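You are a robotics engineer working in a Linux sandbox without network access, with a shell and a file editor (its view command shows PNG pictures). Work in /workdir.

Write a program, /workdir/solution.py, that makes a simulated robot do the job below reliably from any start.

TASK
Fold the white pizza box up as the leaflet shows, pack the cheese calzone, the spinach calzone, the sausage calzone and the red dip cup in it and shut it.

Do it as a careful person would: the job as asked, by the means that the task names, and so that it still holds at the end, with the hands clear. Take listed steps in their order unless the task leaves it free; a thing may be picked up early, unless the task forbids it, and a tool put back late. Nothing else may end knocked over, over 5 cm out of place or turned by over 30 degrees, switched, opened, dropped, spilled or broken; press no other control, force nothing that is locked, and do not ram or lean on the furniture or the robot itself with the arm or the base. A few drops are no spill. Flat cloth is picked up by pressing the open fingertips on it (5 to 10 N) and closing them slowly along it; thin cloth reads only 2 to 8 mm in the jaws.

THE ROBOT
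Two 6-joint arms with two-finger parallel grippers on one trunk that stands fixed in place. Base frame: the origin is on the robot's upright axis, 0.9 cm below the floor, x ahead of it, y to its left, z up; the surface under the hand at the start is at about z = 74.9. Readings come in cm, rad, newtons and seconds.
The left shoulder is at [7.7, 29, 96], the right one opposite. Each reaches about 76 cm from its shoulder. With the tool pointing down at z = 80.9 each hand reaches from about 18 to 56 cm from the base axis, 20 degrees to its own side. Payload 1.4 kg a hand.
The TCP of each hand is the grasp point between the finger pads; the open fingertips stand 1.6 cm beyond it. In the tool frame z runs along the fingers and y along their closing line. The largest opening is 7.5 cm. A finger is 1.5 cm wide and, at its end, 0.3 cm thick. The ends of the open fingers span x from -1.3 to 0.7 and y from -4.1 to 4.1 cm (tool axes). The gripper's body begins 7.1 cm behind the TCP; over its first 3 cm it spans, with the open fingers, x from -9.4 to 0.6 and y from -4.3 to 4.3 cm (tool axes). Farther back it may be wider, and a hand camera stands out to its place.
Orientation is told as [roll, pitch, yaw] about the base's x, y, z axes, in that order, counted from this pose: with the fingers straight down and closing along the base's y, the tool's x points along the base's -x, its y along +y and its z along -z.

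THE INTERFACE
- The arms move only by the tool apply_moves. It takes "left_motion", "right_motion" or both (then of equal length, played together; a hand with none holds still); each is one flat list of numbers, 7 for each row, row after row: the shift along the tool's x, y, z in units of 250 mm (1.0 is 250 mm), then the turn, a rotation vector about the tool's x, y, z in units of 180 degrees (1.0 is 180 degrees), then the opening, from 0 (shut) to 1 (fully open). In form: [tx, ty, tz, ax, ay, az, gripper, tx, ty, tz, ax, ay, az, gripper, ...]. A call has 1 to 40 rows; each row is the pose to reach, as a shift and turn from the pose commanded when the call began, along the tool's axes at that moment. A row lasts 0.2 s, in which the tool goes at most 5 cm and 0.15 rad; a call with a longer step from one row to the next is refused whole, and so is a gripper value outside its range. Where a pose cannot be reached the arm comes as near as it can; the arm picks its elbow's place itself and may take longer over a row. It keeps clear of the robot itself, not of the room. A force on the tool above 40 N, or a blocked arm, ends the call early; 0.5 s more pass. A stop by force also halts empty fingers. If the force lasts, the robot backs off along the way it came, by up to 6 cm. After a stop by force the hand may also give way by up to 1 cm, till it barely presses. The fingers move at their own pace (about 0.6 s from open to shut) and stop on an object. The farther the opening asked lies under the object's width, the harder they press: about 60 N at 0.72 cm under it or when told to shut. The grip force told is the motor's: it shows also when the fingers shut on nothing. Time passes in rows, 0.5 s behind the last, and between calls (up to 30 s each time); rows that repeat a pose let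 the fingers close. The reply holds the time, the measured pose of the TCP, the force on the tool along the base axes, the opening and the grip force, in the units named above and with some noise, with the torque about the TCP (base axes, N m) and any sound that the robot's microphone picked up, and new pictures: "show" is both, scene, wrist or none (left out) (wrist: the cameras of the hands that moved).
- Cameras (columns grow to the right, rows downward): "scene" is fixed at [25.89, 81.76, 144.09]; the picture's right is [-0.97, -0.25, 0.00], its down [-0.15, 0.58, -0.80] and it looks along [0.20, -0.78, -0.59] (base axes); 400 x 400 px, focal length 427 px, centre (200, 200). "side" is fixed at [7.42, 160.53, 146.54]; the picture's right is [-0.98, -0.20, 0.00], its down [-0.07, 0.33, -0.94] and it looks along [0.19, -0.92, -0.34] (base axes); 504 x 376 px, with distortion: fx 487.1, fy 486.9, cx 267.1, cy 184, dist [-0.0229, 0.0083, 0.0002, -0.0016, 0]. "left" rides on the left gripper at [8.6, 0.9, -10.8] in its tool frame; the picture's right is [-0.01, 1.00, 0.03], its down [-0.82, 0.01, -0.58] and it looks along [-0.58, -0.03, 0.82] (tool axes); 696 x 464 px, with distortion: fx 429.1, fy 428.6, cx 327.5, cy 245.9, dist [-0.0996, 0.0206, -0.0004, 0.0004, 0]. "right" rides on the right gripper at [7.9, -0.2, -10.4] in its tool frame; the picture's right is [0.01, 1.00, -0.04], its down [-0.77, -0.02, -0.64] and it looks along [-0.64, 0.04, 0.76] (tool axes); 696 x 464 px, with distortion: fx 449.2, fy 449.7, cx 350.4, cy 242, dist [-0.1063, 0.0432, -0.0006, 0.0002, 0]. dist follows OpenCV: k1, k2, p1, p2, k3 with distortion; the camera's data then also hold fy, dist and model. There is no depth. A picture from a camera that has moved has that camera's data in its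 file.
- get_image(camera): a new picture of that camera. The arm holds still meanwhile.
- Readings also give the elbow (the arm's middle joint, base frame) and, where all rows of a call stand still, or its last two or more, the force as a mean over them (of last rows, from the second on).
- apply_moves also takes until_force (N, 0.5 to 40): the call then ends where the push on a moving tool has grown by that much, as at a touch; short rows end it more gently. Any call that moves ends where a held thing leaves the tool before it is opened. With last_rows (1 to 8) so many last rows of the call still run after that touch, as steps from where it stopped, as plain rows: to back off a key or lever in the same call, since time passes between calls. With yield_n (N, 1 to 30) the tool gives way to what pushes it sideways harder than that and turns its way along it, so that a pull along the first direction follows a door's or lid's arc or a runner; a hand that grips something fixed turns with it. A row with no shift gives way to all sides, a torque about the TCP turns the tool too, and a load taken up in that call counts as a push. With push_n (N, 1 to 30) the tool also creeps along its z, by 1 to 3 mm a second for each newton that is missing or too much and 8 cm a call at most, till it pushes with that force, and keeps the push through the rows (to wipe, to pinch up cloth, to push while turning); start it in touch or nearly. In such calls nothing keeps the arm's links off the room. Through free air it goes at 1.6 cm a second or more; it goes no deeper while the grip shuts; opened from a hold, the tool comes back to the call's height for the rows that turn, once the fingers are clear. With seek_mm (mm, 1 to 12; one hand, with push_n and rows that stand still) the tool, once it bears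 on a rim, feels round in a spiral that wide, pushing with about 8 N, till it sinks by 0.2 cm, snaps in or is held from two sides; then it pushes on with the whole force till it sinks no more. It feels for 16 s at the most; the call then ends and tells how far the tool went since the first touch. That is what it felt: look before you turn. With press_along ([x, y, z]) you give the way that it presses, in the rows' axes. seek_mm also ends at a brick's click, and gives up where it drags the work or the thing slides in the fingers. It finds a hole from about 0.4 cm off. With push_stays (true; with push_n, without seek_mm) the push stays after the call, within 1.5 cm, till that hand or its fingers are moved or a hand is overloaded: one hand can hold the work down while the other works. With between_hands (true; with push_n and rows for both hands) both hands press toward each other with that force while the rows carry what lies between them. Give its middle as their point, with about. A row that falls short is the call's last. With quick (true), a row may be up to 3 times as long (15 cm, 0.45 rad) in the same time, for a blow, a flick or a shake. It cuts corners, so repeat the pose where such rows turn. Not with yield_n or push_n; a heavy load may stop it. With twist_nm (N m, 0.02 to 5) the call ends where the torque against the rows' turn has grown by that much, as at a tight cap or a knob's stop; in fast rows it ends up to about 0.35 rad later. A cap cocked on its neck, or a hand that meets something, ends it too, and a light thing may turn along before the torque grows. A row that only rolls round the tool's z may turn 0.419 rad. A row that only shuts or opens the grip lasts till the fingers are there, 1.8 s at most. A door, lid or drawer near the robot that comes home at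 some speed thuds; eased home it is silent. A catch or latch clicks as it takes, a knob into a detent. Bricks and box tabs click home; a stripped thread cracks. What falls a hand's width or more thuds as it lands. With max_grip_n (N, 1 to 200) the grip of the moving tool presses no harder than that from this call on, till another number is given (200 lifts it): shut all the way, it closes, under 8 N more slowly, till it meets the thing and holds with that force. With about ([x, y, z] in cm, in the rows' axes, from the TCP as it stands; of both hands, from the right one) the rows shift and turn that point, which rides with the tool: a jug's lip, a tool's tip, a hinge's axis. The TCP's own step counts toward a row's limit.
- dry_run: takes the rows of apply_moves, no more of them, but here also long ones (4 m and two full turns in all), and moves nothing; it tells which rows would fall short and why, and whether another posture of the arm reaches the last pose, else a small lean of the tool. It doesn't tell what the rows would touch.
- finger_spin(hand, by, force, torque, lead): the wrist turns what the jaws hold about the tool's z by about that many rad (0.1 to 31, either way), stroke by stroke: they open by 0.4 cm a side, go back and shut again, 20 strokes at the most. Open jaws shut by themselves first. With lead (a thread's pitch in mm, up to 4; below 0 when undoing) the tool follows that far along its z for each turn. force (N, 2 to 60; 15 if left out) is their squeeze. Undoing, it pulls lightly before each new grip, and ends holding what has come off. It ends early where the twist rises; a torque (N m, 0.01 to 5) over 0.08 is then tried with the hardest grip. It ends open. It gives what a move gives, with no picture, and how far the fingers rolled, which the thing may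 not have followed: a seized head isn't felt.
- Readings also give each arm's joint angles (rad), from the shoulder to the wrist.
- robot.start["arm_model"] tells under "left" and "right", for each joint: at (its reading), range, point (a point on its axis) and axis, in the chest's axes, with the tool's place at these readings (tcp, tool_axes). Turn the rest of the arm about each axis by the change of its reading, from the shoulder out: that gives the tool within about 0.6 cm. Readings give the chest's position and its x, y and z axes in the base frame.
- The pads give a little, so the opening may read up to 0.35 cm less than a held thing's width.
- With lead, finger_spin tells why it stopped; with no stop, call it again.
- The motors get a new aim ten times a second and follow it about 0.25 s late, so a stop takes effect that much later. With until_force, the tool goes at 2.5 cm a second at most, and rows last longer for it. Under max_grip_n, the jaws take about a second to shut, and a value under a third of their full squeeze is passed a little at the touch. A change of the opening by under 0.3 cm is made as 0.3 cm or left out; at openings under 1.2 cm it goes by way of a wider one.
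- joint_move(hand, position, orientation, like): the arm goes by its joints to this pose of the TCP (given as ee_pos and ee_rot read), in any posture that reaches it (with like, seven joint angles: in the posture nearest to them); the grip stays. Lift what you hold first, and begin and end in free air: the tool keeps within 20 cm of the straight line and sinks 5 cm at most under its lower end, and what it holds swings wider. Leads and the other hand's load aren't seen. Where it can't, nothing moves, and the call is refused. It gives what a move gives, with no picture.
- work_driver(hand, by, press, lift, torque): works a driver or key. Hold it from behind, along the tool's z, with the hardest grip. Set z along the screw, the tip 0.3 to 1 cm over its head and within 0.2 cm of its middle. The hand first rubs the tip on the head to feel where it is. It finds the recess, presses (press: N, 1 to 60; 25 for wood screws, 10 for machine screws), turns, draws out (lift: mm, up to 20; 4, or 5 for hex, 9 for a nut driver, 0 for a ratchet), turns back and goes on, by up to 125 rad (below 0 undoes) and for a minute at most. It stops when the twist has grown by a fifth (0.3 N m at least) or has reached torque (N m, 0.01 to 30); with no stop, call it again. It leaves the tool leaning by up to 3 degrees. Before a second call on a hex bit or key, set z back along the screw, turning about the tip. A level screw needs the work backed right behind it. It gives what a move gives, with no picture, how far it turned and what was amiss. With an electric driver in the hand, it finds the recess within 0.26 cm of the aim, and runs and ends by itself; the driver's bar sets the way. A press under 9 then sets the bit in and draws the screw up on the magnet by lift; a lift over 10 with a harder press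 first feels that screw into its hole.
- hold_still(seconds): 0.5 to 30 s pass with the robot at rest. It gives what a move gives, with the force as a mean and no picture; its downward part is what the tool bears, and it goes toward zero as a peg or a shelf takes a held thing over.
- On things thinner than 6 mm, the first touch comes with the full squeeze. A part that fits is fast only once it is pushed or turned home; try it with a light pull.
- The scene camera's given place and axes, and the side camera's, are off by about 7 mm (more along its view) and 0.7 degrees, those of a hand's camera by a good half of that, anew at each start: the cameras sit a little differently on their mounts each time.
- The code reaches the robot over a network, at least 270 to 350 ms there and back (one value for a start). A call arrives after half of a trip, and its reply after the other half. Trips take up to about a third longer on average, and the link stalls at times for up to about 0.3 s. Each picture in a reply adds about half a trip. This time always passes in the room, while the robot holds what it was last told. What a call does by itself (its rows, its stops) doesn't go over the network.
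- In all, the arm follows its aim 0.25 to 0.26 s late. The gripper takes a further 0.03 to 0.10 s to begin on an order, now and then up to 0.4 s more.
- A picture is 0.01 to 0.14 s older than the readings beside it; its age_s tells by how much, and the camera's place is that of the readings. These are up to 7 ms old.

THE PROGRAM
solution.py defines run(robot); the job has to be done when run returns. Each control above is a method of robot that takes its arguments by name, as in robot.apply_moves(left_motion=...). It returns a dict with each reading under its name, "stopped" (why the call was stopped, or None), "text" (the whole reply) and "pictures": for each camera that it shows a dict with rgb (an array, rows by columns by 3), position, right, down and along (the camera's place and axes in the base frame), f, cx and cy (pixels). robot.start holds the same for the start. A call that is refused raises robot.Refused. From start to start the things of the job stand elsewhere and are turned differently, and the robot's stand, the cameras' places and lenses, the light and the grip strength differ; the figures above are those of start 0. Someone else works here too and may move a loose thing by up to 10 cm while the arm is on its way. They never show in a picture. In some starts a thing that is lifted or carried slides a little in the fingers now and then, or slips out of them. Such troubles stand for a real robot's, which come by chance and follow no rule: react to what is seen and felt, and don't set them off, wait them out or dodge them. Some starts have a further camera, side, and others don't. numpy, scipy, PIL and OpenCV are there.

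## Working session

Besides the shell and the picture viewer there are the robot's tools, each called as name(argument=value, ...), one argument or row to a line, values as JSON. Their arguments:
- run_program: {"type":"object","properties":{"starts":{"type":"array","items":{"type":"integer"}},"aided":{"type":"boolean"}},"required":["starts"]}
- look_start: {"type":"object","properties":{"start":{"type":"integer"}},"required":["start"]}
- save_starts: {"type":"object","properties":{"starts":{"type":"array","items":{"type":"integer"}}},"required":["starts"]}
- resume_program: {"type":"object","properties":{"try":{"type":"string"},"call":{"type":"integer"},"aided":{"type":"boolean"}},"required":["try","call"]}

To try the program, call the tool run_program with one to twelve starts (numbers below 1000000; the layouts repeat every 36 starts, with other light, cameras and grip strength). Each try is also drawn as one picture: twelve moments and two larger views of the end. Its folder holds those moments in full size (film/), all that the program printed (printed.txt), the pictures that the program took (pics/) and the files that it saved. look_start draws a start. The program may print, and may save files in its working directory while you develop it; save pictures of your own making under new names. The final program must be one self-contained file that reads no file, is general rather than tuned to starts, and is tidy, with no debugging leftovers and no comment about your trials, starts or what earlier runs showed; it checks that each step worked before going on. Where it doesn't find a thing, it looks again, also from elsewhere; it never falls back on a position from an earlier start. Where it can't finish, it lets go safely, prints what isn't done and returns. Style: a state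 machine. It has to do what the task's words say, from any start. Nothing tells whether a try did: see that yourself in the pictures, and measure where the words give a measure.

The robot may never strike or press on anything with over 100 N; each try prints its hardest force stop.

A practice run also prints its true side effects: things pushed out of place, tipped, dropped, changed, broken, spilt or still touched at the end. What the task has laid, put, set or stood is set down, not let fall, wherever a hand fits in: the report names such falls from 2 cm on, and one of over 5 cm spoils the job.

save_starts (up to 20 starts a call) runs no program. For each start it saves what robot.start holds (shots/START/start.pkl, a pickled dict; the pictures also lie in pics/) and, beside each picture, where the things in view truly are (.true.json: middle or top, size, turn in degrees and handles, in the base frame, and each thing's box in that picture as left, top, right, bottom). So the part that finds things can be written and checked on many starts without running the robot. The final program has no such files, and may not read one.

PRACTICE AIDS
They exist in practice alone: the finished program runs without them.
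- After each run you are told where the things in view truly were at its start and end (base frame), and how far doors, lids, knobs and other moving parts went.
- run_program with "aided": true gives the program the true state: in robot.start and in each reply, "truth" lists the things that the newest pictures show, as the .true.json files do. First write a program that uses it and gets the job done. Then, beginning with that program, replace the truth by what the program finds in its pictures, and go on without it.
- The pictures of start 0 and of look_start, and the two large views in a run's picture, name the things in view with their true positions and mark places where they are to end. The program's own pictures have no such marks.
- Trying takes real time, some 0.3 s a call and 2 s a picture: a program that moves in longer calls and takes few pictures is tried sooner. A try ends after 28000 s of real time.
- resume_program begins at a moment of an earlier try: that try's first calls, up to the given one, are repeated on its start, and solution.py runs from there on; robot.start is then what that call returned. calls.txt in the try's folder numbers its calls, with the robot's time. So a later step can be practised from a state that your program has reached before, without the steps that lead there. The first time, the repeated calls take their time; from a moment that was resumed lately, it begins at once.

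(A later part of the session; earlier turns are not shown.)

```bash
cd /workdir && python3 tools/lg.py 072_start18 20 34 side-; python3 tools/lg.py 072_start18 57 91 side- | grep -v "^.. r"; python3 tools/lg.py 072_start26 43 98 side+ 'front ear+' 'back ear+' | grep -v "^.. l"
```

```text
20 r go<park 10.4,61.4,20.6 F -4,1,1 w7.5 g0 box 0.0,0.0 -0  0 
21 l go<approach -12.1,-0.4,6.7 F 8,-2,-1 w7.5 g0 box 0.0,0.0 -0  0 
22 l line<work -12.2,-0.9,1.8 F 2,-0,2 w7.5 g0 box 0.0,0.0 -0  0 
23 l settle<work -12.1,-1.0,1.7 F 7,-1,1 w7.5 g0 box 0.0,0.0 -0  0 
24 l settle<work -12.7,-0.9,1.6 F 9,-2,1 w7.5 g0 box 0.0,0.0 -0  0 
25 l settle<work -12.7,-0.9,1.9 F -6,3,-2 w7.5 g0 box 0.0,0.0 -0  0 
26 l line<work -12.9,-0.9,0.0 F 0,0,3 w7.5 g0 box 0.0,0.0 -0  0 
27 l bear<work -12.8,-0.9,-0.1 F 4,-1,6 w7.5 g0 box 0.0,0.0 -0  0 
28 l work<sides -12.9,-0.9,-0.1 F -7,4,11 w6.23 g2 box -0.1,-0.0 -0  0 
29 l bear<work -12.9,-0.8,-0.6 F 1,2,24 w6.21 g0 box -0.1,-0.0 -0  -0 
30 l jaws<work -12.9,-0.8,-0.6 F -2,2,23 w6.12 g12 box -0.1,-0.0 -0  0 
31 l through<work -10.9,-1.0,1.0 F 7,2,27 w2.92 g0 box -1.4,0.3 2  14 
32 l jaws<work -11.2,-1.1,1.1 F 3,1,23 w3.15 g0 box -1.6,0.2 2  14 
33 l line<work -11.4,-1.1,2.7 F -2,2,-4 w3.29 g0 box -1.6,0.2 3  14 
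34 l line<work -12.8,-1.1,6.7 F 9,-2,-1 w7.5 g0 box -1.2,0.3 3  14 
59 l go<approach -13.7,0.9,6.4 F 8,-1,-1 w7.5 g0 box -0.4,-0.3 -1  14 
60 l line<work -14.3,0.3,3.7 F 9,-0,1 w7.5 g0 box -0.4,-0.3 -1  14 
61 l settle<work -13.5,0.1,3.6 F -5,1,-2 w7.5 g0 box -0.4,-0.3 -1  14 
62 l line<touch_down -13.4,0.0,0.6 F -0,0,3 w7.5 g0 box -0.4,-0.3 -1  14 
63 l bear<touch_down -13.3,0.0,0.5 F 0,0,6 w7.47 g0 box -0.4,-0.3 -1  14 
64 l line<work -11.8,0.3,0.7 F -9,1,1 w7.5 g0 box -0.4,-0.3 -1  14 
65 l through<swing -11.4,0.3,1.9 F -10,-0,-2 w7.5 g1 box -0.4,-0.3 -1  27 
66 l through<swing -10.6,0.2,3.0 F -13,2,-3 w7.5 g0 box -0.4,-0.3 -1  41 
67 l through<swing -9.6,0.3,3.9 F -11,2,-3 w7.5 g0 box -0.4,-0.3 -1  56 
68 l through<swing -8.5,0.3,4.4 F -10,1,-3 w7.5 g0 box -0.4,-0.3 -1  69 
69 l through<swing -7.2,0.3,4.8 F -11,0,0 w7.5 g1 box -0.4,-0.3 -1  83 
70 l through<swing -6.7,0.3,4.6 F -10,1,3 w7.5 g0 box -0.4,-0.3 -1  89 
71 l through<swing -5.7,0.3,4.3 F -9,-0,2 w7.5 g0 box -0.4,-0.3 -1  104 
72 l through<swing -4.0,0.2,3.3 F -9,1,4 w7.5 g1 box -0.4,-0.3 -1  136 
73 l line<work -11.4,0.4,10.4 F 9,-1,-1 w7.5 g0 box -0.4,-0.3 -1  70 
75 l go<park 13.8,-26.1,20.7 F -3,-2,3 w7.5 g0 box 0.0,0.0 0  70 
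79 l go<approach -9.1,-1.9,9.7 F 8,0,-1 w7.5 g0 box -0.2,-0.4 0  70 
80 l line<work -9.4,-2.1,7.4 F 6,1,0 w7.5 g0 box -0.2,-0.5 0  70 
81 l line<work -9.4,-2.1,3.6 F -0,2,2 w7.5 g0 box -0.2,-0.5 0  70 
82 l settle<work -9.4,-2.0,3.6 F 5,0,2 w7.5 g0 box -0.2,-0.5 0  70 
83 l settle<work -9.2,-2.1,3.3 F 7,-0,1 w7.5 g0 box -0.2,-0.5 0  70 
84 l settle<work -9.8,-2.2,3.5 F 6,0,0 w7.5 g0 box -0.2,-0.5 0  70 
85 l line<work -6.8,-2.3,2.8 F -8,-0,-2 w7.5 g0 box -0.2,-0.5 0  83 
86 l through<swing -6.1,-2.2,3.2 F -8,-1,-3 w7.5 g0 box -0.2,-0.5 0  95 
87 l through<swing -4.9,-2.3,2.7 F -10,0,-3 w7.5 g0 box -0.2,-0.5 0  118 
88 l through<swing -4.1,-2.3,2.1 F -9,-1,2 w7.5 g0 box -0.2,-0.5 0  135 
89 l through<swing -3.9,-2.4,1.7 F -7,-1,10 w7.5 g1 box -0.2,-0.5 0  136 
90 l line<work -11.1,-2.2,9.8 F 8,0,-1 w7.5 g0 box -0.2,-0.5 0  77 
43 r go<approach 12.7,2.3,7.4 F -0,0,2 w7.5 g0 box -0.3,0.3 -0  18 0 0 
44 r line<work 12.5,2.2,4.9 F 2,1,2 w7.5 g0 box -0.3,0.3 -0  18 0 0 
45 r settle<work 11.6,2.4,5.3 F 0,-0,-4 w7.5 g0 box -0.3,0.3 -0  18 0 0 
46 r line<touch_down 11.8,2.4,1.0 F -0,1,2 w7.5 g0 box -0.3,0.3 -0  18 0 0 
47 r bear<touch_down 11.8,2.5,0.8 F -0,1,7 w7.5 g0 box -0.3,0.3 -0  18 0 0 
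48 r line<work 10.3,2.5,1.8 F 8,0,2 w7.5 g0 box -0.4,0.3 -0  24 0 0 
49 r through<swing 9.3,2.5,3.2 F 3,-1,-5 w7.5 g0 box -0.6,0.4 -0  40 0 0 
50 r through<swing 8.3,2.5,4.4 F 10,0,-2 w7.5 g0 box -0.6,0.4 -0  57 0 0 
51 r through<swing 7.8,2.5,4.5 F 11,1,-0 w7.5 g0 box -0.7,0.4 -0  62 0 0 
52 r through<swing 7.0,2.5,4.9 F 10,-0,0 w7.5 g1 box -0.7,0.4 -0  72 0 0 
53 r through<swing 5.8,2.5,5.3 F 11,0,1 w7.5 g0 box -0.7,0.4 -0  88 0 0 
54 r through<swing 5.0,2.6,5.1 F 13,0,6 w7.5 g0 box -0.7,0.4 -0  99 0 0 
55 r through<swing 5.0,2.6,4.4 F 14,1,6 w7.5 g0 box -0.7,0.4 -0  99 0 0 
56 r through<swing 4.9,2.6,4.3 F 13,1,7 w7.5 g1 box -0.7,0.4 -0  101 0 0 
57 r through<swing 4.6,2.6,4.2 F 15,1,10 w7.5 g0 box -0.7,0.4 -0  105 0 0 
58 r through<swing 4.5,2.6,3.9 F 17,2,12 w7.5 g0 box -0.7,0.4 -0  109 0 0 
59 r through<swing 4.2,2.6,3.7 F 18,3,14 w7.5 g0 box -0.7,0.4 -0  114 0 0 
60 r through<swing 4.0,2.6,3.4 F 18,2,15 w7.5 g0 box -0.8,0.4 -0  119 0 0 
61 r line<work 10.6,2.2,11.0 F -5,1,-0 w7.5 g0 box -0.8,0.4 -0  68 0 0 
63 r go<park 40.0,38.8,21.7 F -1,-0,-3 w7.5 g0 box 0.0,0.0 -0  68 0 0 
67 r go<approach 11.4,-0.4,8.7 F 4,0,2 w7.5 g0 box 0.0,0.0 -0  68 0 0 
69 r line<work 11.5,-0.3,5.7 F -1,-0,2 w7.5 g0 box 0.0,0.0 -0  68 0 0 
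70 r line<work 11.6,-0.3,2.0 F 1,0,6 w7.5 g0 box 0.0,0.0 -0  67 0 -0 
71 r settle<work 11.6,-0.3,1.9 F 3,0,6 w7.47 g0 box 0.0,0.0 -0  67 0 -0 
72 r settle<work 11.6,-0.3,1.9 F 4,0,8 w7.47 g0 box 0.0,0.0 -0  68 0 -0 
73 r settle<work 11.6,-0.3,1.9 F 6,0,11 w7.47 g0 box 0.0,0.0 -0  68 0 -0 
74 r line<work 8.6,0.4,2.0 F 4,-1,2 w7.5 g0 box 0.0,0.0 -0  68 0 1 
75 r through<swing 6.9,-0.3,4.9 F 3,0,-2 w7.5 g0 box 0.0,0.0 -0  76 0 1 
76 r through<swing 4.4,-0.2,5.0 F 9,-0,3 w7.5 g0 box 0.0,0.0 -0  109 0 1 
77 r through<swing 2.5,-0.1,3.8 F 10,-1,5 w7.5 g0 box 0.0,0.0 -0  136 -2 -2 
78 r through<swing 2.2,-0.1,3.2 F 11,0,12 w7.5 g0 box 0.0,0.0 -0  143 -16 -16 
79 r line<work 9.0,0.0,10.7 F -5,0,-1 w7.5 g0 box 0.0,0.0 -0  79 -5 -5 
81 r go<park 40.3,38.7,21.7 F -3,3,1 w7.5 g0 box 0.0,0.0 -0  79 -5 -5 
85 r go<approach 11.6,-5.7,8.7 F 5,4,2 w7.5 g0 box 0.0,0.1 -0  79 -5 -5 
86 r line<work 11.8,-5.5,6.1 F 0,1,2 w7.5 g0 box 0.0,0.1 -0  79 -5 -5 
87 r line<work 11.9,-5.5,2.3 F -0,-0,2 w7.5 g0 box 0.0,0.1 -0  79 -5 -5 
88 r settle<work 12.0,-5.7,2.2 F 3,3,1 w7.5 g0 box 0.0,0.1 -0  79 -5 -5 
89 r settle<work 11.7,-5.7,2.5 F -0,1,-2 w7.5 g0 box 0.0,0.1 -0  79 -5 -5 
90 r line<work 8.8,-5.7,3.9 F 5,3,2 w7.5 g0 box 0.0,0.1 -0  79 -5 -5 
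91 r through<swing 7.3,-6.3,5.7 F 7,3,0 w7.5 g0 box 0.0,0.1 -0  86 -5 -5 
92 r through<swing 4.7,-6.0,5.8 F 10,4,1 w7.5 g0 box 0.0,0.1 -0  120 -5 -5 
93 r through<swing 3.4,-6.0,4.7 F 12,3,5 w7.5 g0 box 0.0,0.1 -0  140 -11 -11 
94 r through<swing 3.2,-6.1,4.3 F 11,3,12 w7.5 g0 box 0.0,0.1 -0  145 -21 -21 
95 r through<swing 3.1,-6.1,4.0 F 10,2,13 w7.5 g0 box 0.0,0.1 -0  149 -34 -34 
96 r through<swing 2.8,-6.1,3.4 F 8,3,12 w7.5 g0 box 0.0,0.0 -0  159 -70 -70 
97 r line<work 10.8,-5.6,11.1 F -5,-3,-1 w7.5 g0 box 0.0,0.0 -0  91 -34 -33 
```

```bash
cd /workdir && grep -l -i "click" runs/*/printed.txt runs/*/notes.txt runs/*/calls.txt 2>/dev/null | tr '\n' ' '; cat lp; cat blob; ls old
```

```text
runs/056_start18/printed.txt #!/bin/bash
d=$(ls -d /workdir/runs/* | sort | tail -${1:-1} | head -1); echo $d; cut -c1-${2:-170} $d/printed.txt
#!/usr/bin/env python3
"""./blob RUN N : state saved at or before call N"""
import sys,glob,base64,pickle
d=glob.glob(f'/workdir/runs/{sys.argv[1]}*')[0]; e=[e for e in pickle.load(open(d+'/log.pkl','rb')) if 'state' in e and e['n']<=int(sys.argv[2])][-1]
open('/workdir/dev/blob.py','w').write(f"BLOB = '{base64.b64encode(e['state']).decode()}'\n"); print(d,e['n'])
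arm0.py
calib.py
cell0.py
dev_a
e1.py
e10.py
e11.py
e12.py
e13.py
e14.py
e15.py
e16.py
e17.py
e18.py
e19.py
e2.py
e20.py
e21.py
e22.py
e23.py
e3.py
e4.py
e5.py
e6.py
e7.py
e8.py
e9.py
exp_cal.py
ops0.py
ops1.py
ops2.py
ops3.py
ops4.py
ops5.py
pack0.py
pin0.py
see0.py
tries.py
```

```bash
cd /workdir && cut -c1-150 runs/056_start18/printed.txt | head -30; for r in 053 054 055; do echo == $r; cut -c1-150 runs/${r}_*/printed.txt | tail -32; done
```

```text
[269] sq 4.5 [ -6.9 -10.2   6.2] front=90 inner=121 rim=50 side+=88 | l [  5.1 -10.3   2.7] F[8. 1. 2.] w1.31 | 41.5 15.7 176.0 
[270] press [ -6.8 -10.2   5.7] front=90 inner=115 rim=56 side+=88 | l [  5.2 -10.3   2.3] F[ 3. -0. 22.] w1.31 | 41.5 15.7 176.0 
[271] slide 2 [ -5.7 -10.1   5.5] front=90 inner=115 rim=63 side+=88 | l [  6.2 -10.4   1.7] F[-15.   1.  21.] w1.03 | 41.2 15.7 177.0 
   ## heard: click, click
[272] slide -2 [ -6.3 -10.1   5.4] front=90 inner=98 rim=82 side+=89 | l [  5.8 -10.5   2.5] F[12.  1. 24.] w1.03 | 41.2 15.7 176.0 
[273] slide -2 [ -6.6 -10.2   5.3] front=90 inner=94 rim=86 side+=89 | l [  5.8 -10.6   3.6] F[13.  1. 25.] w1.03 | 41.3 15.7 176.0 
[274] slide 2 [ -5.2 -10.2   5.2] front=90 inner=94 rim=87 side+=89 | l [  7.1 -10.4   3.2] F[-16.   1.  22.] w1.03 | 40.8 15.8 178.0 
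[276] open [ -5.6 -10.2   5.9] front=90 inner=94 rim=85 side+=89 | l [  6.8 -10.4   3.7] F[-3. -1.  1.] w5.01 | 40.8 15.8 178.0 
[278] up [ -5.7 -10.2  13.2] front=90 inner=94 rim=85 side+=89 | l [  6.7 -10.4  11. ] F[ 0. -0. -3.] w5.04 | 40.8 15.8 178.0 
dump 278
calls 278 cpu 0.1
== 053
[265] calm front=90 fe+=90 fe-=90 inner=121 rim=54 side-=88 | l [ -0.8 -10.4   1.4] F[1. 3. 5.] w1.77 | 41.0 15.6 177.0 
[266] sq 8.3 front=90 fe+=90 fe-=90 inner=120 rim=59 side-=88 | l [ -0.8 -10.3   1.3] F[-1.  3.  3.] w0.92 | 41.0 15.6 177.0 
[267] push 8 9.2 front=90 fe+=90 fe-=90 inner=120 rim=60 side-=88 | l [ -0.7 -10.3   1.1] F[ 1.  2. 15.] w0.92 | 41.0 15.6 177.0 
[268] push 14 5.1 front=90 fe+=90 fe-=90 inner=119 rim=60 side-=88 | l [ -0.6 -10.3   0.3] F[ 1.  3. 17.] w0.97 | 41.0 15.6 177.0 
[269] push 20 5.2 front=90 fe+=90 fe-=90 inner=119 rim=60 side-=88 | l [ -0.1 -10.4  -0.2] F[ 2.  2. 28.] w0.97 | 41.0 15.6 177.0 
[270] push 25 5.2 front=90 fe+=90 fe-=90 inner=119 rim=60 side-=88 | l [  0.  -10.5  -0.5] F[ 2.  3. 32.] w0.97 | 41.0 15.6 177.0 
clock: 633.1
left_ee_pos: [41.31, 26.25, 76.0]
left_ee_rot: [-0.092, -0.415, 0.023]
left_contact_force: [-1.8, -2.7, 32.5]
left_ft_torque: [0.0, 0.21, 0.1]
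left_grip_width: 0.97
left_gripper_force: 5.2
left_joint angles: [0.07, 0.475, 0.0, 2.241, 0.005, 1.515, 0.086]
left_elbow: [19.99, 29.0, 119.5]
right_ee_pos: [39.24, -1.06, 76.45]
right_ee_rot: [-0.031, -0.571, 1.515]
right_contact_force: [-2.7, -2.0, 25.4]
right_ft_torque: [-0.07, 0.16, -0.06]
right_grip_width: 0.0
right_gripper_force: 41.3
right_joint angles: [0.632, 0.677, 0.0, 1.873, 0.182, 1.162, -0.789]
right_elbow: [20.99, -19.1, 116.61]
left joints allow a turn about the tool's z of: [2.269, -2.094]
chest position: [-0.07, -0.04, 96.01]
chest axes: [[1.0, 0.0, 0.0008], [0.0, 1.0, 0.0003], [-0.0008, -0.0003, 1.0]]
[272] open front=90 fe+=90 fe-=90 inner=119 rim=60 | l [ -0.7 -11.5   0.4] F[ 3. -1. 19.] w3.93 | 41.0 15.6 177.0 
[274] up front=89 fe+=90 fe-=90 inner=114 rim=51 side-=88 | l [-1.2 -9.6  7.6] F[-2.  7. -8.] w4.03 | 41.0 15.1 177.0 16
dump 274
calls 274 cpu 0.1
== 054
[237] roll (0, 1, 5) 0.4 dz0.2 33:-0,5,22,82,77 47/0.6:3,8,26,82,77 55/0.8:5,11,31,82,77 60/0.8:5,12,34,82,77 69/0.8:3,14,45,82,77 82/0.5:-0,13,66,82,
[239] low 37 front=0 fe+=82 inner=40 rim=1 | l [  5.7 -22.7   1.2] F[-1.  0.  2.] w0.0 | 41.0 15.5 177.0 
[252]  57:3,3,50,82,77 74:5,4,54,82,77 86:8,6,61,82,77 97:12,9,72,82,77 108:23,12,82,82,77 126:54,8,68,82,76 146:75,7,63,87,84 162:90,6,62,90,97 170:9
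[253] step front=91 fe+=97 fe-=102 inner=76 rim=8 side+=82 | l [ 5.6 -9.6  5.9] F[-5. -2.  6.] w3.54 | 41.0 15.5 177.0 
[254] step front=88 fe+=89 fe-=89 inner=60 rim=6 side+=82 | l [  5.7 -10.2   6.5] F[4. 2. 2.] w3.52 | 41.0 15.5 177.0 
dump 254
[265]  173:89,8,76,89,92 181:91,8,82,91,94 185:92,9,84,99,96 188:91,9,88,96,95 204:90,10,110,90,90 214:90,15,112,91,91 221:90,18,114,90,90 228:90,24,1
dump 266
[267] shut front=90 fe+=90 fe-=90 inner=121 rim=50 side+=88 | l [  5.7 -10.    2.5] F[-3.  1.  1.] w1.29 | 41.0 15.6 177.0 
[268] tilted front=90 fe+=90 fe-=90 inner=121 rim=50 side+=88 | l [  5.1 -10.3   2.7] F[8. 1. 1.] w1.31 | 41.5 15.7 176.0 
dump 268
[269] push 8 4.6 front=90 fe+=90 fe-=90 inner=121 rim=50 side+=88 | l [  5.1 -10.3   2.6] F[ 2. -0.  8.] w1.29 | 41.5 15.7 176.0 
[270] push 15 4.6 front=90 fe+=90 fe-=90 inner=121 rim=50 side+=88 | l [  5.2 -10.3   2.5] F[ 2.  1. 15.] w1.29 | 41.5 15.7 176.0 
[271] push 22 4.4 front=90 fe+=90 fe-=90 inner=118 rim=53 side+=88 | l [  5.2 -10.3   2.3] F[ 2. -0. 23.] w1.29 | 41.5 15.7 176.0 
[272] sq 15.1 front=90 fe+=90 fe-=90 inner=121 rim=56 side+=88 | l [  5.2 -10.5   2.3] F[ 1.  1. 23.] w0.99 | 41.5 15.7 176.0 
[274] open front=89 fe+=90 fe-=90 inner=106 rim=48 side+=88 | l [  5.1 -10.7   2.8] F[5. 1. 4.] w3.96 | 41.5 15.7 176.0 
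[276] up front=52 fe+=86 inner=72 rim=31 side+=88 | l [  5.4 -10.4  10.5] F[ 0.  0. -2.] w3.96 | 41.5 15.7 176.0 
dump 276
calls 276 cpu 1.1
== 055
[269] wide front=89 inner=111 rim=40 side+=88 | l [  5.1 -10.4   2.9] F[2. 4. 1.] w2.99 | 41.5 15.7 176.0 
[270] press front=89 inner=112 rim=40 side+=88 | l [  5.2 -10.4   2.6] F[-1.  4. 13.] w2.99 | 41.5 15.7 176.0 
[271] yaw 3 [-6.8 -9.8  5.9] front=90 inner=106 rim=46 side+=88 | l [ 5.3 -9.8  2.6] F[ 3. -2. 16.] w2.94 | 41.5 15.7 176.0 
[272] yaw 6 [-6.8 -9.7  5.9] front=90 inner=106 rim=49 side+=88 | l [  5.3 -10.    2.6] F[ 3. -4. 15.] w2.92 | 41.5 15.7 176.0 
[273] yaw 9 [-6.8 -9.4  5.9] front=90 inner=107 rim=52 side+=88 | l [  5.3 -10.3   2.6] F[-1. -5. 14.] w2.92 | 41.5 15.7 176.0 
[275] open front=90 inner=102 rim=43 side+=88 | l [  5.2 -10.5   3. ] F[ 2. -1.  4.] w4.95 | 41.5 15.7 176.0 
[277] up front=52 inner=72 rim=28 side+=88 | l [  5.6 -10.4  10.4] F[-0. -0. -2.] w4.97 | 41.5 15.7 176.0 
dump 277
calls 277 cpu 0.1
```

```bash
cd /workdir && cat tmp/gap.py; cat dev/solid.py; python3 tmp/gap.py 072_start22 86 90;  python3 tmp/gap.py 072_start22 119 122; python3 tmp/gap.py 072_start26 186 191
```

```text
import pickle,sys
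for m in 'head kin cam box solid'.split(): exec(open(f'/workdir/dev/{m}.py').read())
L=pickle.load(open(f'runs/{sys.argv[1]}/log.pkl','rb'))
ch={h:Chain(h,L[0]['out']['arm_model'][h]) for h in SIDE}; q={}; w={}
for e in L:
    o=e['out']
    for h in SIDE:
        if h+'_ee_pos' in o: q[h]=ch[h].angles(o[h+'_joint angles']); w[h]=o[h+'_grip_width']
    if int(sys.argv[2])<=e['n']<=int(sys.argv[3]):
        A,B=[arm_spheres(ch[h],q[h],w[h]) for h in SIDE]; d=cdist(A[:,:3],B[:,:3])-A[:,3:]-B[:,3]; i,j=np.unravel_index(d.argmin(),d.shape)
        nm=lambda i: f'hand{HAND[i].round(1)}' if i<len(HAND) else f'arm{i-len(HAND)}'
        print(e['n'],e['tag'][:14],round(d.min(),1),nm(i),nm(j),'OOR'*('out of reach' in o['text']))
def _finger():
    """Spheres (x, y outward from the pad, z, radius) that fill one finger."""
    S = []
    for z, back, thick in ((1.3, -0.4, 0.3), (0.8, -0.8, 0.34), (0.1, -1.3, 0.45), (-0.8, -2.2, 0.65), (-1.9, -3.3, 0.9),
                           (-3.2, -4.9, 1.3), (-4.6, -7.5, 1.7), (-6.0, -9.4, 2.2)):
        r = thick / 2
        S += [(x, r, z, r) for x in np.linspace(0.7 - r, back + r, int((0.7 - back) / (1.4 * thick)) + 2)]
    return np.array(S)


FINGER = _finger()
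PALM = np.array([(-4.4, 0, z, 3.0) for z in (-11.0, -13.5, -16.0, -18.5)]
                + [(x, y, -8.1, 1.2) for x in (-8.3, -5.7, -3.1, -0.5) for y in (-3.3, -1.1, 1.1, 3.3)]
                + [(x, 0, -12.3, 0.7) for x in (0.0, 2.0, 4.0, 6.0)] + [(8.8, 0, -11.6, 2.0), (-8.3, 0, -10, 1.5)])
HAND = np.vstack([FINGER, FINGER * (1, -1, 1, 1), PALM])
SPREAD = np.outer(np.repeat([0.5, -0.5, 0], [len(FINGER), len(FINGER), len(PALM)]), (0, 1, 0, 0))


def hand_spheres(width):
    """Spheres of the whole hand in the tool frame, the fingers first."""
    return HAND + np.multiply.outer(width, SPREAD)


def finger_spheres(width):
    return hand_spheres(width)[:2 * len(FINGER)]


def moved(T, S):
    """The spheres (.., n, 4) as poses (.., 4, 4) carry them."""
    centres = S[..., :3] @ np.swapaxes(T[..., :3, :3], -1, -2) + T[..., None, :3, 3]
    return np.concatenate([centres, S[..., 3:] + 0 * centres[..., :1]], -1)


def lowest(S):
    return (S[..., 2] - S[..., 3]).min(-1)


def arm_spheres(chain, q, width):
    """Spheres (.., n, 4) of the hand, the upper arm, the forearm and the wrist, in the base frame."""
    P, A, T = chain.joints(q)
    shoulder, elbow, pitch, wrist = (P[..., k:k + 1, :] for k in range(1, 5))
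    across, up = A[..., 1:2, :], -A[..., 4:5, :]
    knee = elbow + 0.057 * (pitch - elbow) - 0.231 * np.cross(across, pitch - elbow)
    t = np.linspace(0, 1, 7)[:, None]
    centres = np.concatenate([shoulder + t[1:] * (elbow - shoulder), knee + t * (pitch - knee),
                              wrist + 6.5 * up, pitch + 3.0 * up + 0.3 * (wrist - pitch)], -2)
    radii = np.r_[[4.5] * 5, 7.0, 5.5, [3.6] * 5, 4.0, 4.0, 3.3][:, None] + 0 * centres[..., :1]
    return np.concatenate([moved(T, hand_spheres(width)), np.concatenate([centres, radii], -1)], -2)


BULK = np.r_[np.tile(FINGER[:, 2] < -2.5, 2), np.ones(len(PALM) + 15, bool)]


def gap_between(A, B):
    """Least distance of the spheres A (.., n, 4) from the spheres B (m, 4)."""
    d = (cdist(A[..., :3].reshape(-1, 3), B[:, :3]) - B[:, 3]).min(1)
    return (d.reshape(A.shape[:-1]) - A[..., 3]).min(-1)


class Blocks:
    """Obstacles as turned blocks, each given as (pose, low corner, high corner)."""

    def __init__(self, blocks):
        self.R = np.array([T[:3, :3] for T, _, _ in blocks])
        self.middle = np.array([apply(T, np.add(a, b) / 2) for T, a, b in blocks])
        self.half = np.array([np.subtract(b, a) / 2 for _, a, b in blocks])

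    def gap(self, S):
        """Least distance of the spheres (.., n, 4) from the blocks."""
        P, least = S[..., :3].reshape(-1, 3), np.inf
        for R, middle, half in zip(self.R, self.middle, self.half):
            d = np.abs((P - middle) @ R) - half
            out = np.maximum(d, 0)
            deep = np.minimum(np.maximum(np.maximum(d[:, 0], d[:, 1]), d[:, 2]), 0)
            least = np.minimum(least, np.sqrt(np.einsum("ij,ij->i", out, out)) + deep)
        return (least.reshape(S.shape[:-1]) - S[..., 3]).min(-1)


TRUNK = [(np.eye(4), (-8, -45, 79), (18, 45, 88.3)), (np.eye(4), (-8, -7, 0), (8, 7, 81)),
         (np.eye(4), (-3, -3, 80), (3, 3, 200))]
86 bear<touch_dow 6.2 arm5 arm13 
87 line<work<side 5.8 arm5 arm13 
88 through<swing< 4.6 arm5 arm13 
89 through<swing< 3.7 arm5 arm13 
90 through<swing< 3.6 arm5 arm13 OOR
119 through<swing< 3.9 hand[-0.5  3.3 -8.1  1.2] hand[-1.1 -0.2  0.1  0.2] 
120 through<swing< 2.7 hand[-0.5  3.3 -8.1  1.2] hand[-1.9 -0.3 -0.8  0.3] 
121 through<swing< 2.2 hand[-0.5  3.3 -8.1  1.2] hand[-2.8 -0.4 -1.9  0.4] 
122 line<work<side 3.5 hand[-0.5  3.3 -8.1  1.2] hand[-0.6 -0.2  0.8  0.2] OOR
186 line<touch_dow 3.9 arm13 hand[-8.3  1.1 -6.   1.1] 
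187 bear<touch_dow 4.0 arm13 hand[-8.3  1.1 -6.   1.1] 
188 line<work<side 2.9 arm13 hand[-8.3  1.1 -6.   1.1] 
189 through<swing< 1.9 arm13 hand[-8.3  1.1 -6.   1.1] OOR
190 bear<release<r 1.9 arm13 hand[-8.3  1.1 -6.   1.1] OOR
191 bear<release<r 1.9 arm13 hand[-8.3  1.1 -6.   1.1] OOR
```

```bash
cd /workdir && cat dev/see.py; ls tools
```

```text
NAMES = list(PANELS)


def _pieces():
    """Short pieces of the blank's edges: panel number, sample points and outward normal."""
    out = []
    for k, outline in [(k, PANELS[n][3]) for k, n in enumerate(NAMES)] + [(0, slot[::-1]) for slot in SLOTS]:
        for a, b in zip(outline, np.roll(outline, -1, 0)):
            length = np.linalg.norm(b - a)
            if length > 1.2:
                t = np.r_[b - a, 0] / length
                along = np.linspace(0.3, length - 0.3, 7 * int(length / 3.8 + 1)).reshape(-1, 7, 1)
                out += [(k, np.r_[a, 0] + t * s, cross(t, Z)) for s in along]
    return [np.array(v) for v in zip(*out)]


def _is_cut(k, point):
    """Whether this point of a panel's outline lies on a cut edge rather than on a crease."""
    creases = [n for n, p in PANELS.items() if p[0] and NAMES[k] in (n, p[0])]
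    return all(abs(apply(inv(crease(n)), point)[0]) > 0.01 for n in creases)


OWNER, EDGE, OUTWARD = _pieces()
CUT = np.array([_is_cut(k, piece[3]) for k, piece in zip(OWNER, EDGE)])


def panel_poses(angles):
    return np.array(list(unfold(angles).values()))


def first_hit(U, eye, rays):
    """Number of the panel that each ray meets first (or -1), and after how many of its lengths."""
    best, which = np.full(len(rays), np.inf), np.full(len(rays), -1)
    for k, T in enumerate(U):
        e, d = apply(inv(T), eye), rays @ T[:3, :3]
        t = (np.sign(e[2]) * CARD / 2 - e[2]) / (d[:, 2] + 1e-12)
        near = np.nonzero((t > 0) & (t < best))[0]
        near = near[within(PANELS[NAMES[k]][3], e + t[near, None] * d[near])]
        best[near], which[near] = t[near], k
    return which, best


class Outline:
    """The edges of the box that a camera should see from the pose C (box frame)."""

    def __init__(self, shot, C, angles):
        U, eye = panel_poses(angles), C[:3, 3]
        facing = np.sign(np.einsum("ki,ki->k", eye - U[:, :3, 3], U[:, :3, 2]))
        faces = U[:, :3, 2] * facing[:, None]
        local = EDGE + (facing[OWNER] * CARD / 2)[:, None, None] * Z
        R = U[OWNER, :3, :3]
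        P = np.einsum("kij,knj->kni", R, local) + U[OWNER, None, :3, 3]
        uv = shot.project(P, C)
        run = uv[:, -1] - uv[:, 0]
        length = np.linalg.norm(run, axis=1) + 1e-9
        normal = run[:, ::-1] * (1, -1) / length[:, None]
        outward, sight = np.einsum("kij,kj->ki", R, OUTWARD), P[:, 3] - eye
        normal *= np.sign(((shot.project(P[:, 3] + 0.1 * outward, C) - uv[:, 3]) * normal).sum(1))[:, None]
        distance = np.linalg.norm(sight, axis=1)
        # A cut edge that faces the camera shows its flutes as a dark band, this many pixels off the face's edge.
        band = ((shot.project(P[:, 3] - faces[OWNER] * CARD / 2, C) - uv[:, 3]) * normal).sum(1)
        band *= CUT & ((outward * sight).sum(1) < 0) & (np.abs(band) > 0.7) & (P[:, 3, 2] > 1)
        probes = np.clip(uv[:, ::3] + np.multiply.outer((-2.5, 2.5), normal)[:, :, None], -50, shot.size + 50)
        (own, behind), depth = (v.reshape(2, -1, 3) for v in first_hit(U, eye, shot.rays(probes, C)))
        faced = (own == OWNER[:, None]).all(1)
        alike = ((behind >= 0) & (np.einsum("kni,ki->kn", faces[behind], faces[OWNER]) > 0.97)).any(1)
        bare = (depth > (P[:, ::3] - eye) @ C[:3, 2] - 0.5).all((0, 2))
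        keep = (((faced & ~alike) | (bare & (band != 0))) & (length > 5)
                & (shot.inside(uv, 4) & (sample(shot.hidden, uv) < 0.5)).all(1))
        self.owner, self.local, self.points, self.cut = OWNER[keep], local[keep, 3], P[keep], CUT[keep]
        self.uv, self.normal, self.band, self.faced = uv[keep], normal[keep], band[keep], faced[keep]
        self.bright = ((behind < 0).all(1) & (faces[OWNER, 2] > 0.85))[keep]
        self.noise = np.hypot(0.5, np.where(self.bright, 0.05, 0.14) * shot.K[0, 0] / distance[keep])

    def responses(self, shot, reach):
        """The step in brightness and the depth of a dark band across each piece, from -reach to reach pixels."""
        s = np.arange(-reach - 8, reach + 9)
        S = (self.uv[:, :, None] + self.normal[:, None, None] * s[:, None]).reshape(-1, len(s), 2)
        v = sample(shot.light, S).reshape(-1, 7, len(s))
        shown = (shot.inside(S) & (sample(shot.hidden, S) < 0.5)).reshape(v.shape)[..., 8:-8]

        def at(offset):
            return np.take_along_axis(v, np.arange(8, len(s) - 8) + np.reshape(offset, (-1, 1, 1)), 2)

        d = np.sort((at(-2) + at(-1) - at(1) - at(2)) * shown / 2, 1)
        falling, rising = d[:, 1:4].mean(1), -d[:, 3:6].mean(1)
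        wide = np.minimum(np.abs(self.band) + 2, 8).astype(int)
        dark = np.sort((np.minimum(at(-wide), at(wide)) - at(0)) * shown, 1)[:, :5].mean(1)
        return np.where(self.bright[:, None], falling, np.maximum(falling, rising)), dark

    def candidates(self, shot, reach):
        """For each piece, the offsets of the edges found near it and their odds against chance."""
        found = []
        for step, dark, bright, band, faced in zip(*self.responses(shot, reach), self.bright, self.band, self.faced):
            kinds = [(step, 0, *((0.14, 400) if bright else (0.08, 25 if band else 80)))] * int(faced)
            kinds += [(dark, band, np.clip(0.12 * abs(band), 0.08, 0.25), 600)] * int(band != 0)
            offsets, odds = [], []
            for d, off, full, best in kinds:
                k = 1 + np.nonzero((d[1:-1] > np.maximum(d[:-2], 0.02)) & (d[1:-1] >= d[2:]))[0]
                offsets.append(k - reach - off + 0.5 * (d[k - 1] - d[k + 1]) / (d[k - 1] - 2 * d[k] + d[k + 1]))
                odds.append(best * np.minimum(d[k] / full, 1) ** 2)
            found.append((np.concatenate(offsets), np.concatenate(odds)))
        return found


def match(J, noise, candidates, mean, P, beam=40):
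    """Picks at most one candidate for each piece so that all agree. Gives estimate, covariance, evidence, picks."""
    x, P, score, picks = mean[None], P[None], np.zeros(1), np.zeros((1, len(J)), bool)
    for k in sorted(range(len(J)), key=lambda k: (-candidates[k][1].max(initial=0), k * 0.618 % 1)):
        offset, odds = candidates[k]
        gain = P @ J[k]
        var = gain @ J[k] + noise[k] ** 2
        miss = offset - (x @ J[k])[:, None]
        gains = np.log(odds) - (miss ** 2 / var[:, None] + np.log(2 * np.pi * var)[:, None]) / 2
        table = score[:, None] + np.c_[gains, np.where((gains.max(1, initial=0) > 0) & (var < 2 * noise[k] ** 2), -99, 0)]
        h, c = np.unravel_index(np.argsort(-table, None)[:beam], table.shape)
        used = c < len(offset)
        K = gain[h] * (used / var[h])[:, None]
        x = x[h] + K * np.c_[miss, np.zeros(len(x))][h, c, None]
        P, score, picks = P[h] - K[:, :, None] * gain[h, None], table[h, c], picks[h]
        picks[:, k] = used
    return x[0], P[0], score[0], picks[0]


def nudged(T, twist):
    return frame(rot(twist[3:6]) @ T[:3, :3], T[:3, 3] + twist[:3])


def fit_box(shot, B, carrier, angles, doubt, S):
    """Fits the box to a picture: a small move of the camera's carrier (covariance S) and changes of the angles."""
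    mount, free = inv(carrier) @ shot.T, [n for n in NAMES if doubt[n] > 0]
    prior = np.diag(np.r_[np.zeros(6), [doubt[n] ** 2 for n in free]])
    prior[:6, :6] = S
    small = np.r_[[1e-2] * 3, [1e-4] * 3, [1e-2] * len(free)]

    def state(x):
        return inv(B) @ nudged(carrier, x) @ mount, {**angles, **{n: angles[n] + d for n, d in zip(free, x[6:])}}

    x, P = np.zeros(len(prior)), prior
    for _ in range(3):
        seen = Outline(shot, *state(x))
        if len(seen.uv) < 2:
            return None

        def offsets(x):
            C, a = state(x)
            T = panel_poses(a)[seen.owner]
            return (shot.project(np.einsum("kij,kj->ki", T[:, :3, :3], seen.local) + T[:, :3, 3], C) * seen.normal).sum(1)

        J = (np.array([offsets(x + d) for d in np.diag(small)]) - offsets(x)).T / small
        reach = int(np.clip(3 * np.sqrt(np.einsum("ki,ij,kj->k", J, P + 0.1 * prior, J).max()) + 5, 8, 130))
        candidates = seen.candidates(shot, reach)
        step, P, evidence, picks = match(J, seen.noise, candidates, -x, prior)
        x = x + step
        if np.abs(J @ step).max() < 2:
            break
    due = np.where(seen.bright | (np.abs(seen.band) > 1), 2.0, 0.7)
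    each = [(np.log(odds / (2.5 * noise)) - ((offsets - at) / noise) ** 2 / 2).max(initial=-least)
            for (offsets, odds), at, noise, least in zip(candidates, J @ step, seen.noise, due)]
    support = dict(zip(NAMES, np.bincount(seen.owner, each * seen.cut, len(NAMES))))
    return dict(move=x[:6], cov=P[:6, :6], angles=state(x)[1], doubt=dict(zip(free, np.sqrt(np.diag(P)[6:]))),
                evidence=evidence - due @ ~picks, share=(due @ picks + 4) / (due.sum() + 4), support=support, seen=seen, picks=picks)


class Errors:
    """How a true pose differs from the one read: linear in weights that the filter learns."""

    WAVES = np.random.default_rng(1).normal(size=(12, 12)) * np.r_[[1 / 22] * 3, [0.6] * 9]

    def __init__(self, chain=None):
        self.chain = chain
        self.weights = np.zeros(21 + 12 * len(self.WAVES) if chain else 6)

    def basis(self, T):
        if not self.chain:
            return np.diag([0.8] * 3 + [0.011] * 3)
        J, R, none = self.chain.jacobian(self.chain.ik(T)[0]), T[:3, :3], np.zeros((3, 3))
        phase = self.WAVES @ np.r_[T[:3, 3], R.ravel()]
        waves = np.r_[np.cos(phase), np.sin(phase)] / np.sqrt(len(phase))
        return np.hstack([np.r_[0 * J[:3], J[3:]] * 0.04, J * 0.008, np.r_[R, none] * 0.3, np.r_[np.eye(3), none] * 0.4,
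                          np.r_[none, R] * 0.01, np.kron(waves, np.diag([0.25] * 3 + [0.007] * 3))])

    def true(self, T):
        return nudged(T, self.basis(T) @ self.weights)

    def read(self, T):
        return nudged(T, -self.basis(nudged(T, -self.basis(T) @ self.weights)) @ self.weights)

    def roughly_read(self, T, q):
        """As read, for many poses with their joint angles, by the largest terms alone."""
        turn = 0.04 * self.weights[:6] @ self.chain.joints(q)[1]
        out = shift(*-0.4 * self.weights[15:18]) @ T
        out[..., :3, :3] = Rot.from_rotvec(-turn.reshape(-1, 3)).as_matrix().reshape(*turn.shape, 3) @ T[..., :3, :3]
        return out


class Belief:
    """The box's place and crease angles, and the errors of the arms and the scene camera (a Kalman filter)."""

    SLACK = np.diag([0.07] * 3 + [0.003] * 3) ** 2

    def __init__(self, errors):
        self.errors = errors
        ends = np.cumsum([4] + [len(e.weights) for e in errors.values()])
        self.part = {n: slice(a, b) for n, a, b in zip(errors, ends, ends[1:])}
        self.P = np.eye(ends[-1])
        self.B = shift(41, 7, 74.3)
        self.angles, self.doubt = dict.fromkeys(NAMES, 0.0), dict.fromkeys(NAMES, 0.0)

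    def loosen(self, cm, degrees):
        self.P[[0, 1, 3], [0, 1, 3]] += np.square([cm, cm, degrees * DEG])

    def link(self, camera, read):
        """How the state moves the camera's carrier against the box."""
        H = np.zeros((6, len(self.P)))
        H[:3, :3], H[:, 3] = -np.eye(3), -np.r_[cross(Z, read[:3, 3] - self.B[:3, 3]), Z]
        H[:, self.part[camera]] = self.errors[camera].basis(read)
        return H, H @ self.P @ H.T + self.SLACK * (0.01 if camera == "scene" else 1)

    def fit(self, shot, angles=None):
        S = self.link(shot.camera, shot.read)[1]
        return fit_box(shot, self.B, self.place(shot), angles or self.angles, self.doubt, S)

    def place(self, shot):
        """Gives the picture its true pose, as far as that is known, and returns that of its carrier."""
        carrier = self.errors[shot.camera].true(shot.read)
        shot.T = carrier @ shot.mount
        return carrier

    def study(self, shot):
        """Learns from a picture if it agrees. Gives its evidence and verdict: 1 agrees, -1 doesn't, 0 shows nothing."""
        fit = self.fit(shot)
        if not fit:
            return 0.0, 0
        verdict = -1 if fit["share"] <= 0.6 else int(fit["evidence"] > 12)
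        if verdict > 0:
            self.learn(shot, fit)
        return fit["evidence"], verdict

    def learn(self, shot, fit):
        H, S = self.link(shot.camera, shot.read)
        K = np.linalg.solve(S, H @ self.P).T
        self.correct(K @ fit["move"], K @ (S - fit["cov"]) @ K.T)
        self.angles.update(fit["angles"])
        self.doubt.update({n: max(d, 1.5) for n, d in fit["doubt"].items()})
        self.place(shot)

    def correct(self, change, gain):
        self.P -= (gain + gain.T) / 2
        self.B = frame(rz(change[3]) @ self.B[:3, :3], self.B[:3, 3] + change[:3])
        for name, e in self.errors.items():
            e.weights = e.weights + change[self.part[name]]


def search_box(shot, B, angles, span, turn):
    """The box's most likely poses within span (cm) and turn (degrees) of B, by its edges in a distant picture."""
    gx, gy = (cv2.Sobel(shot.light, cv2.CV_32F, *d) / 8 * (shot.hidden < 0.5) for d in ((1, 0), (0, 1)))
    size, way = np.minimum(np.hypot(gx, gy) / 0.05, 1), np.arctan2(-gy, -gx)
    maps = [size * (np.cos(way - k * np.pi / 8) > 0.94) for k in range(16)]
    cm = shot.K[0, 0] / np.linalg.norm(shot.T[:3, 3] - B[:3, 3])
    maps = np.array([cv2.GaussianBlur(cv2.dilate(m, np.ones((int(1.2 * cm) + 1,) * 2)), (0, 0), 0.4 * cm) for m in maps])
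    maps = np.concatenate([maps - maps.mean(0), 0.6 * (np.maximum(maps, np.roll(maps, 8, 0)) - 2 * maps.mean(0))])
    maps[:, [0, -1]] = maps[:, :, [0, -1]] = 0
    grid = np.arange(-span, span + 0.1, 1.25)
    moves = np.array([(x, y, 0) for x in grid for y in grid])
    bare = copy.copy(shot)
    bare.hidden, bare.inside = 0 * shot.hidden, lambda uv, margin: True
    found = []
    for a in np.arange(-turn, turn + 0.1, 3):
        T = B @ frame(rz(a * DEG))
        seen = Outline(bare, inv(T) @ shot.T, angles)
        uv = shot.project(apply(T, seen.points[:, ::3]) + moves[:, None, None])
        run = (uv[:, :, 2] - uv[:, :, 0]) @ (1, 1j)
        normal = run * (seen.normal @ (1, 1j)) / ((seen.uv[:, -1] - seen.uv[:, 0]) @ (1, 1j))
        u, v = np.moveaxis(np.clip(np.rint(uv[:, :, 1]), 0, shot.size - 1).astype(int), -1, 0)
        score = maps[np.rint(np.angle(normal) * 8 / np.pi).astype(int) % 16 + 16 * ~seen.bright, v, u] @ seen.faced
        found.append((score.max(), shift(*moves[score.argmax()]) @ T))
    peaks = [f for k, f in enumerate(found) if f[0] == max(g[0] for g in found[max(k - 2, 0):k + 3])]
    return [T for _, T in sorted(peaks, key=lambda f: -f[0])[:4]]


def find_tip(shot, grey, place):
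    """Pixel of a dark fingertip that is expected at this place of the tool frame, or None."""
    near, ahead = shot.pixels(apply(inv(shot.mount), [place, place + (0.4, 0, 0.6)]))
    d = unit(ahead - near)
    n = np.array([-d[1], d[0]])
    a, b = np.meshgrid(np.arange(-60, 40, 0.5), np.arange(-45, 45, 0.5), indexing="ij")
    g = sample(grey, near + a[..., None] * d + b[..., None] * n)
    dark, bright = np.percentile(g[:10], 12), np.percentile(g[-60:], 30)
    if bright < dark + 50:
        return None
    mask = cv2.morphologyEx((g < (dark + bright) / 2).astype(np.uint8), cv2.MORPH_OPEN, np.ones((5, 5), np.uint8))
    labels = cv2.connectedComponents(mask)[1]
    if not labels[0].any():
        return None
    mask = labels == np.bincount(labels[0][labels[0] > 0]).argmax()
    top = np.nonzero(mask.any(1))[0].max()
    if not 8 < top < 190 or mask[top - 8].sum() > 34:
        return None
    return near + (a[top, 0] + 0.25) * d + b[top - 4][mask[top - 4]].mean() * n


def tool_offset(shots):
    """Where the open fingers stand against where the camera's data put them, from several pictures, or None."""
    shot, grey = shots[0], np.max([s.grey for s in shots], 0)
    tips = np.array([(0.7, 3.85, 1.35), (0.7, -3.85, 1.35)])
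    found = [find_tip(shot, grey, p) for p in tips]
    if found[0] is None or found[1] is None:
        return None
    fit = least_squares(lambda x: (shot.pixels(apply(inv(shot.mount), tips + x)) - found).ravel(), np.zeros(3))
    return shift(*fit.x) if np.abs(fit.fun).max() < 3.5 else None
ed.py
lg.py
mock.py
mont.py
tables.pkl
util.py
```

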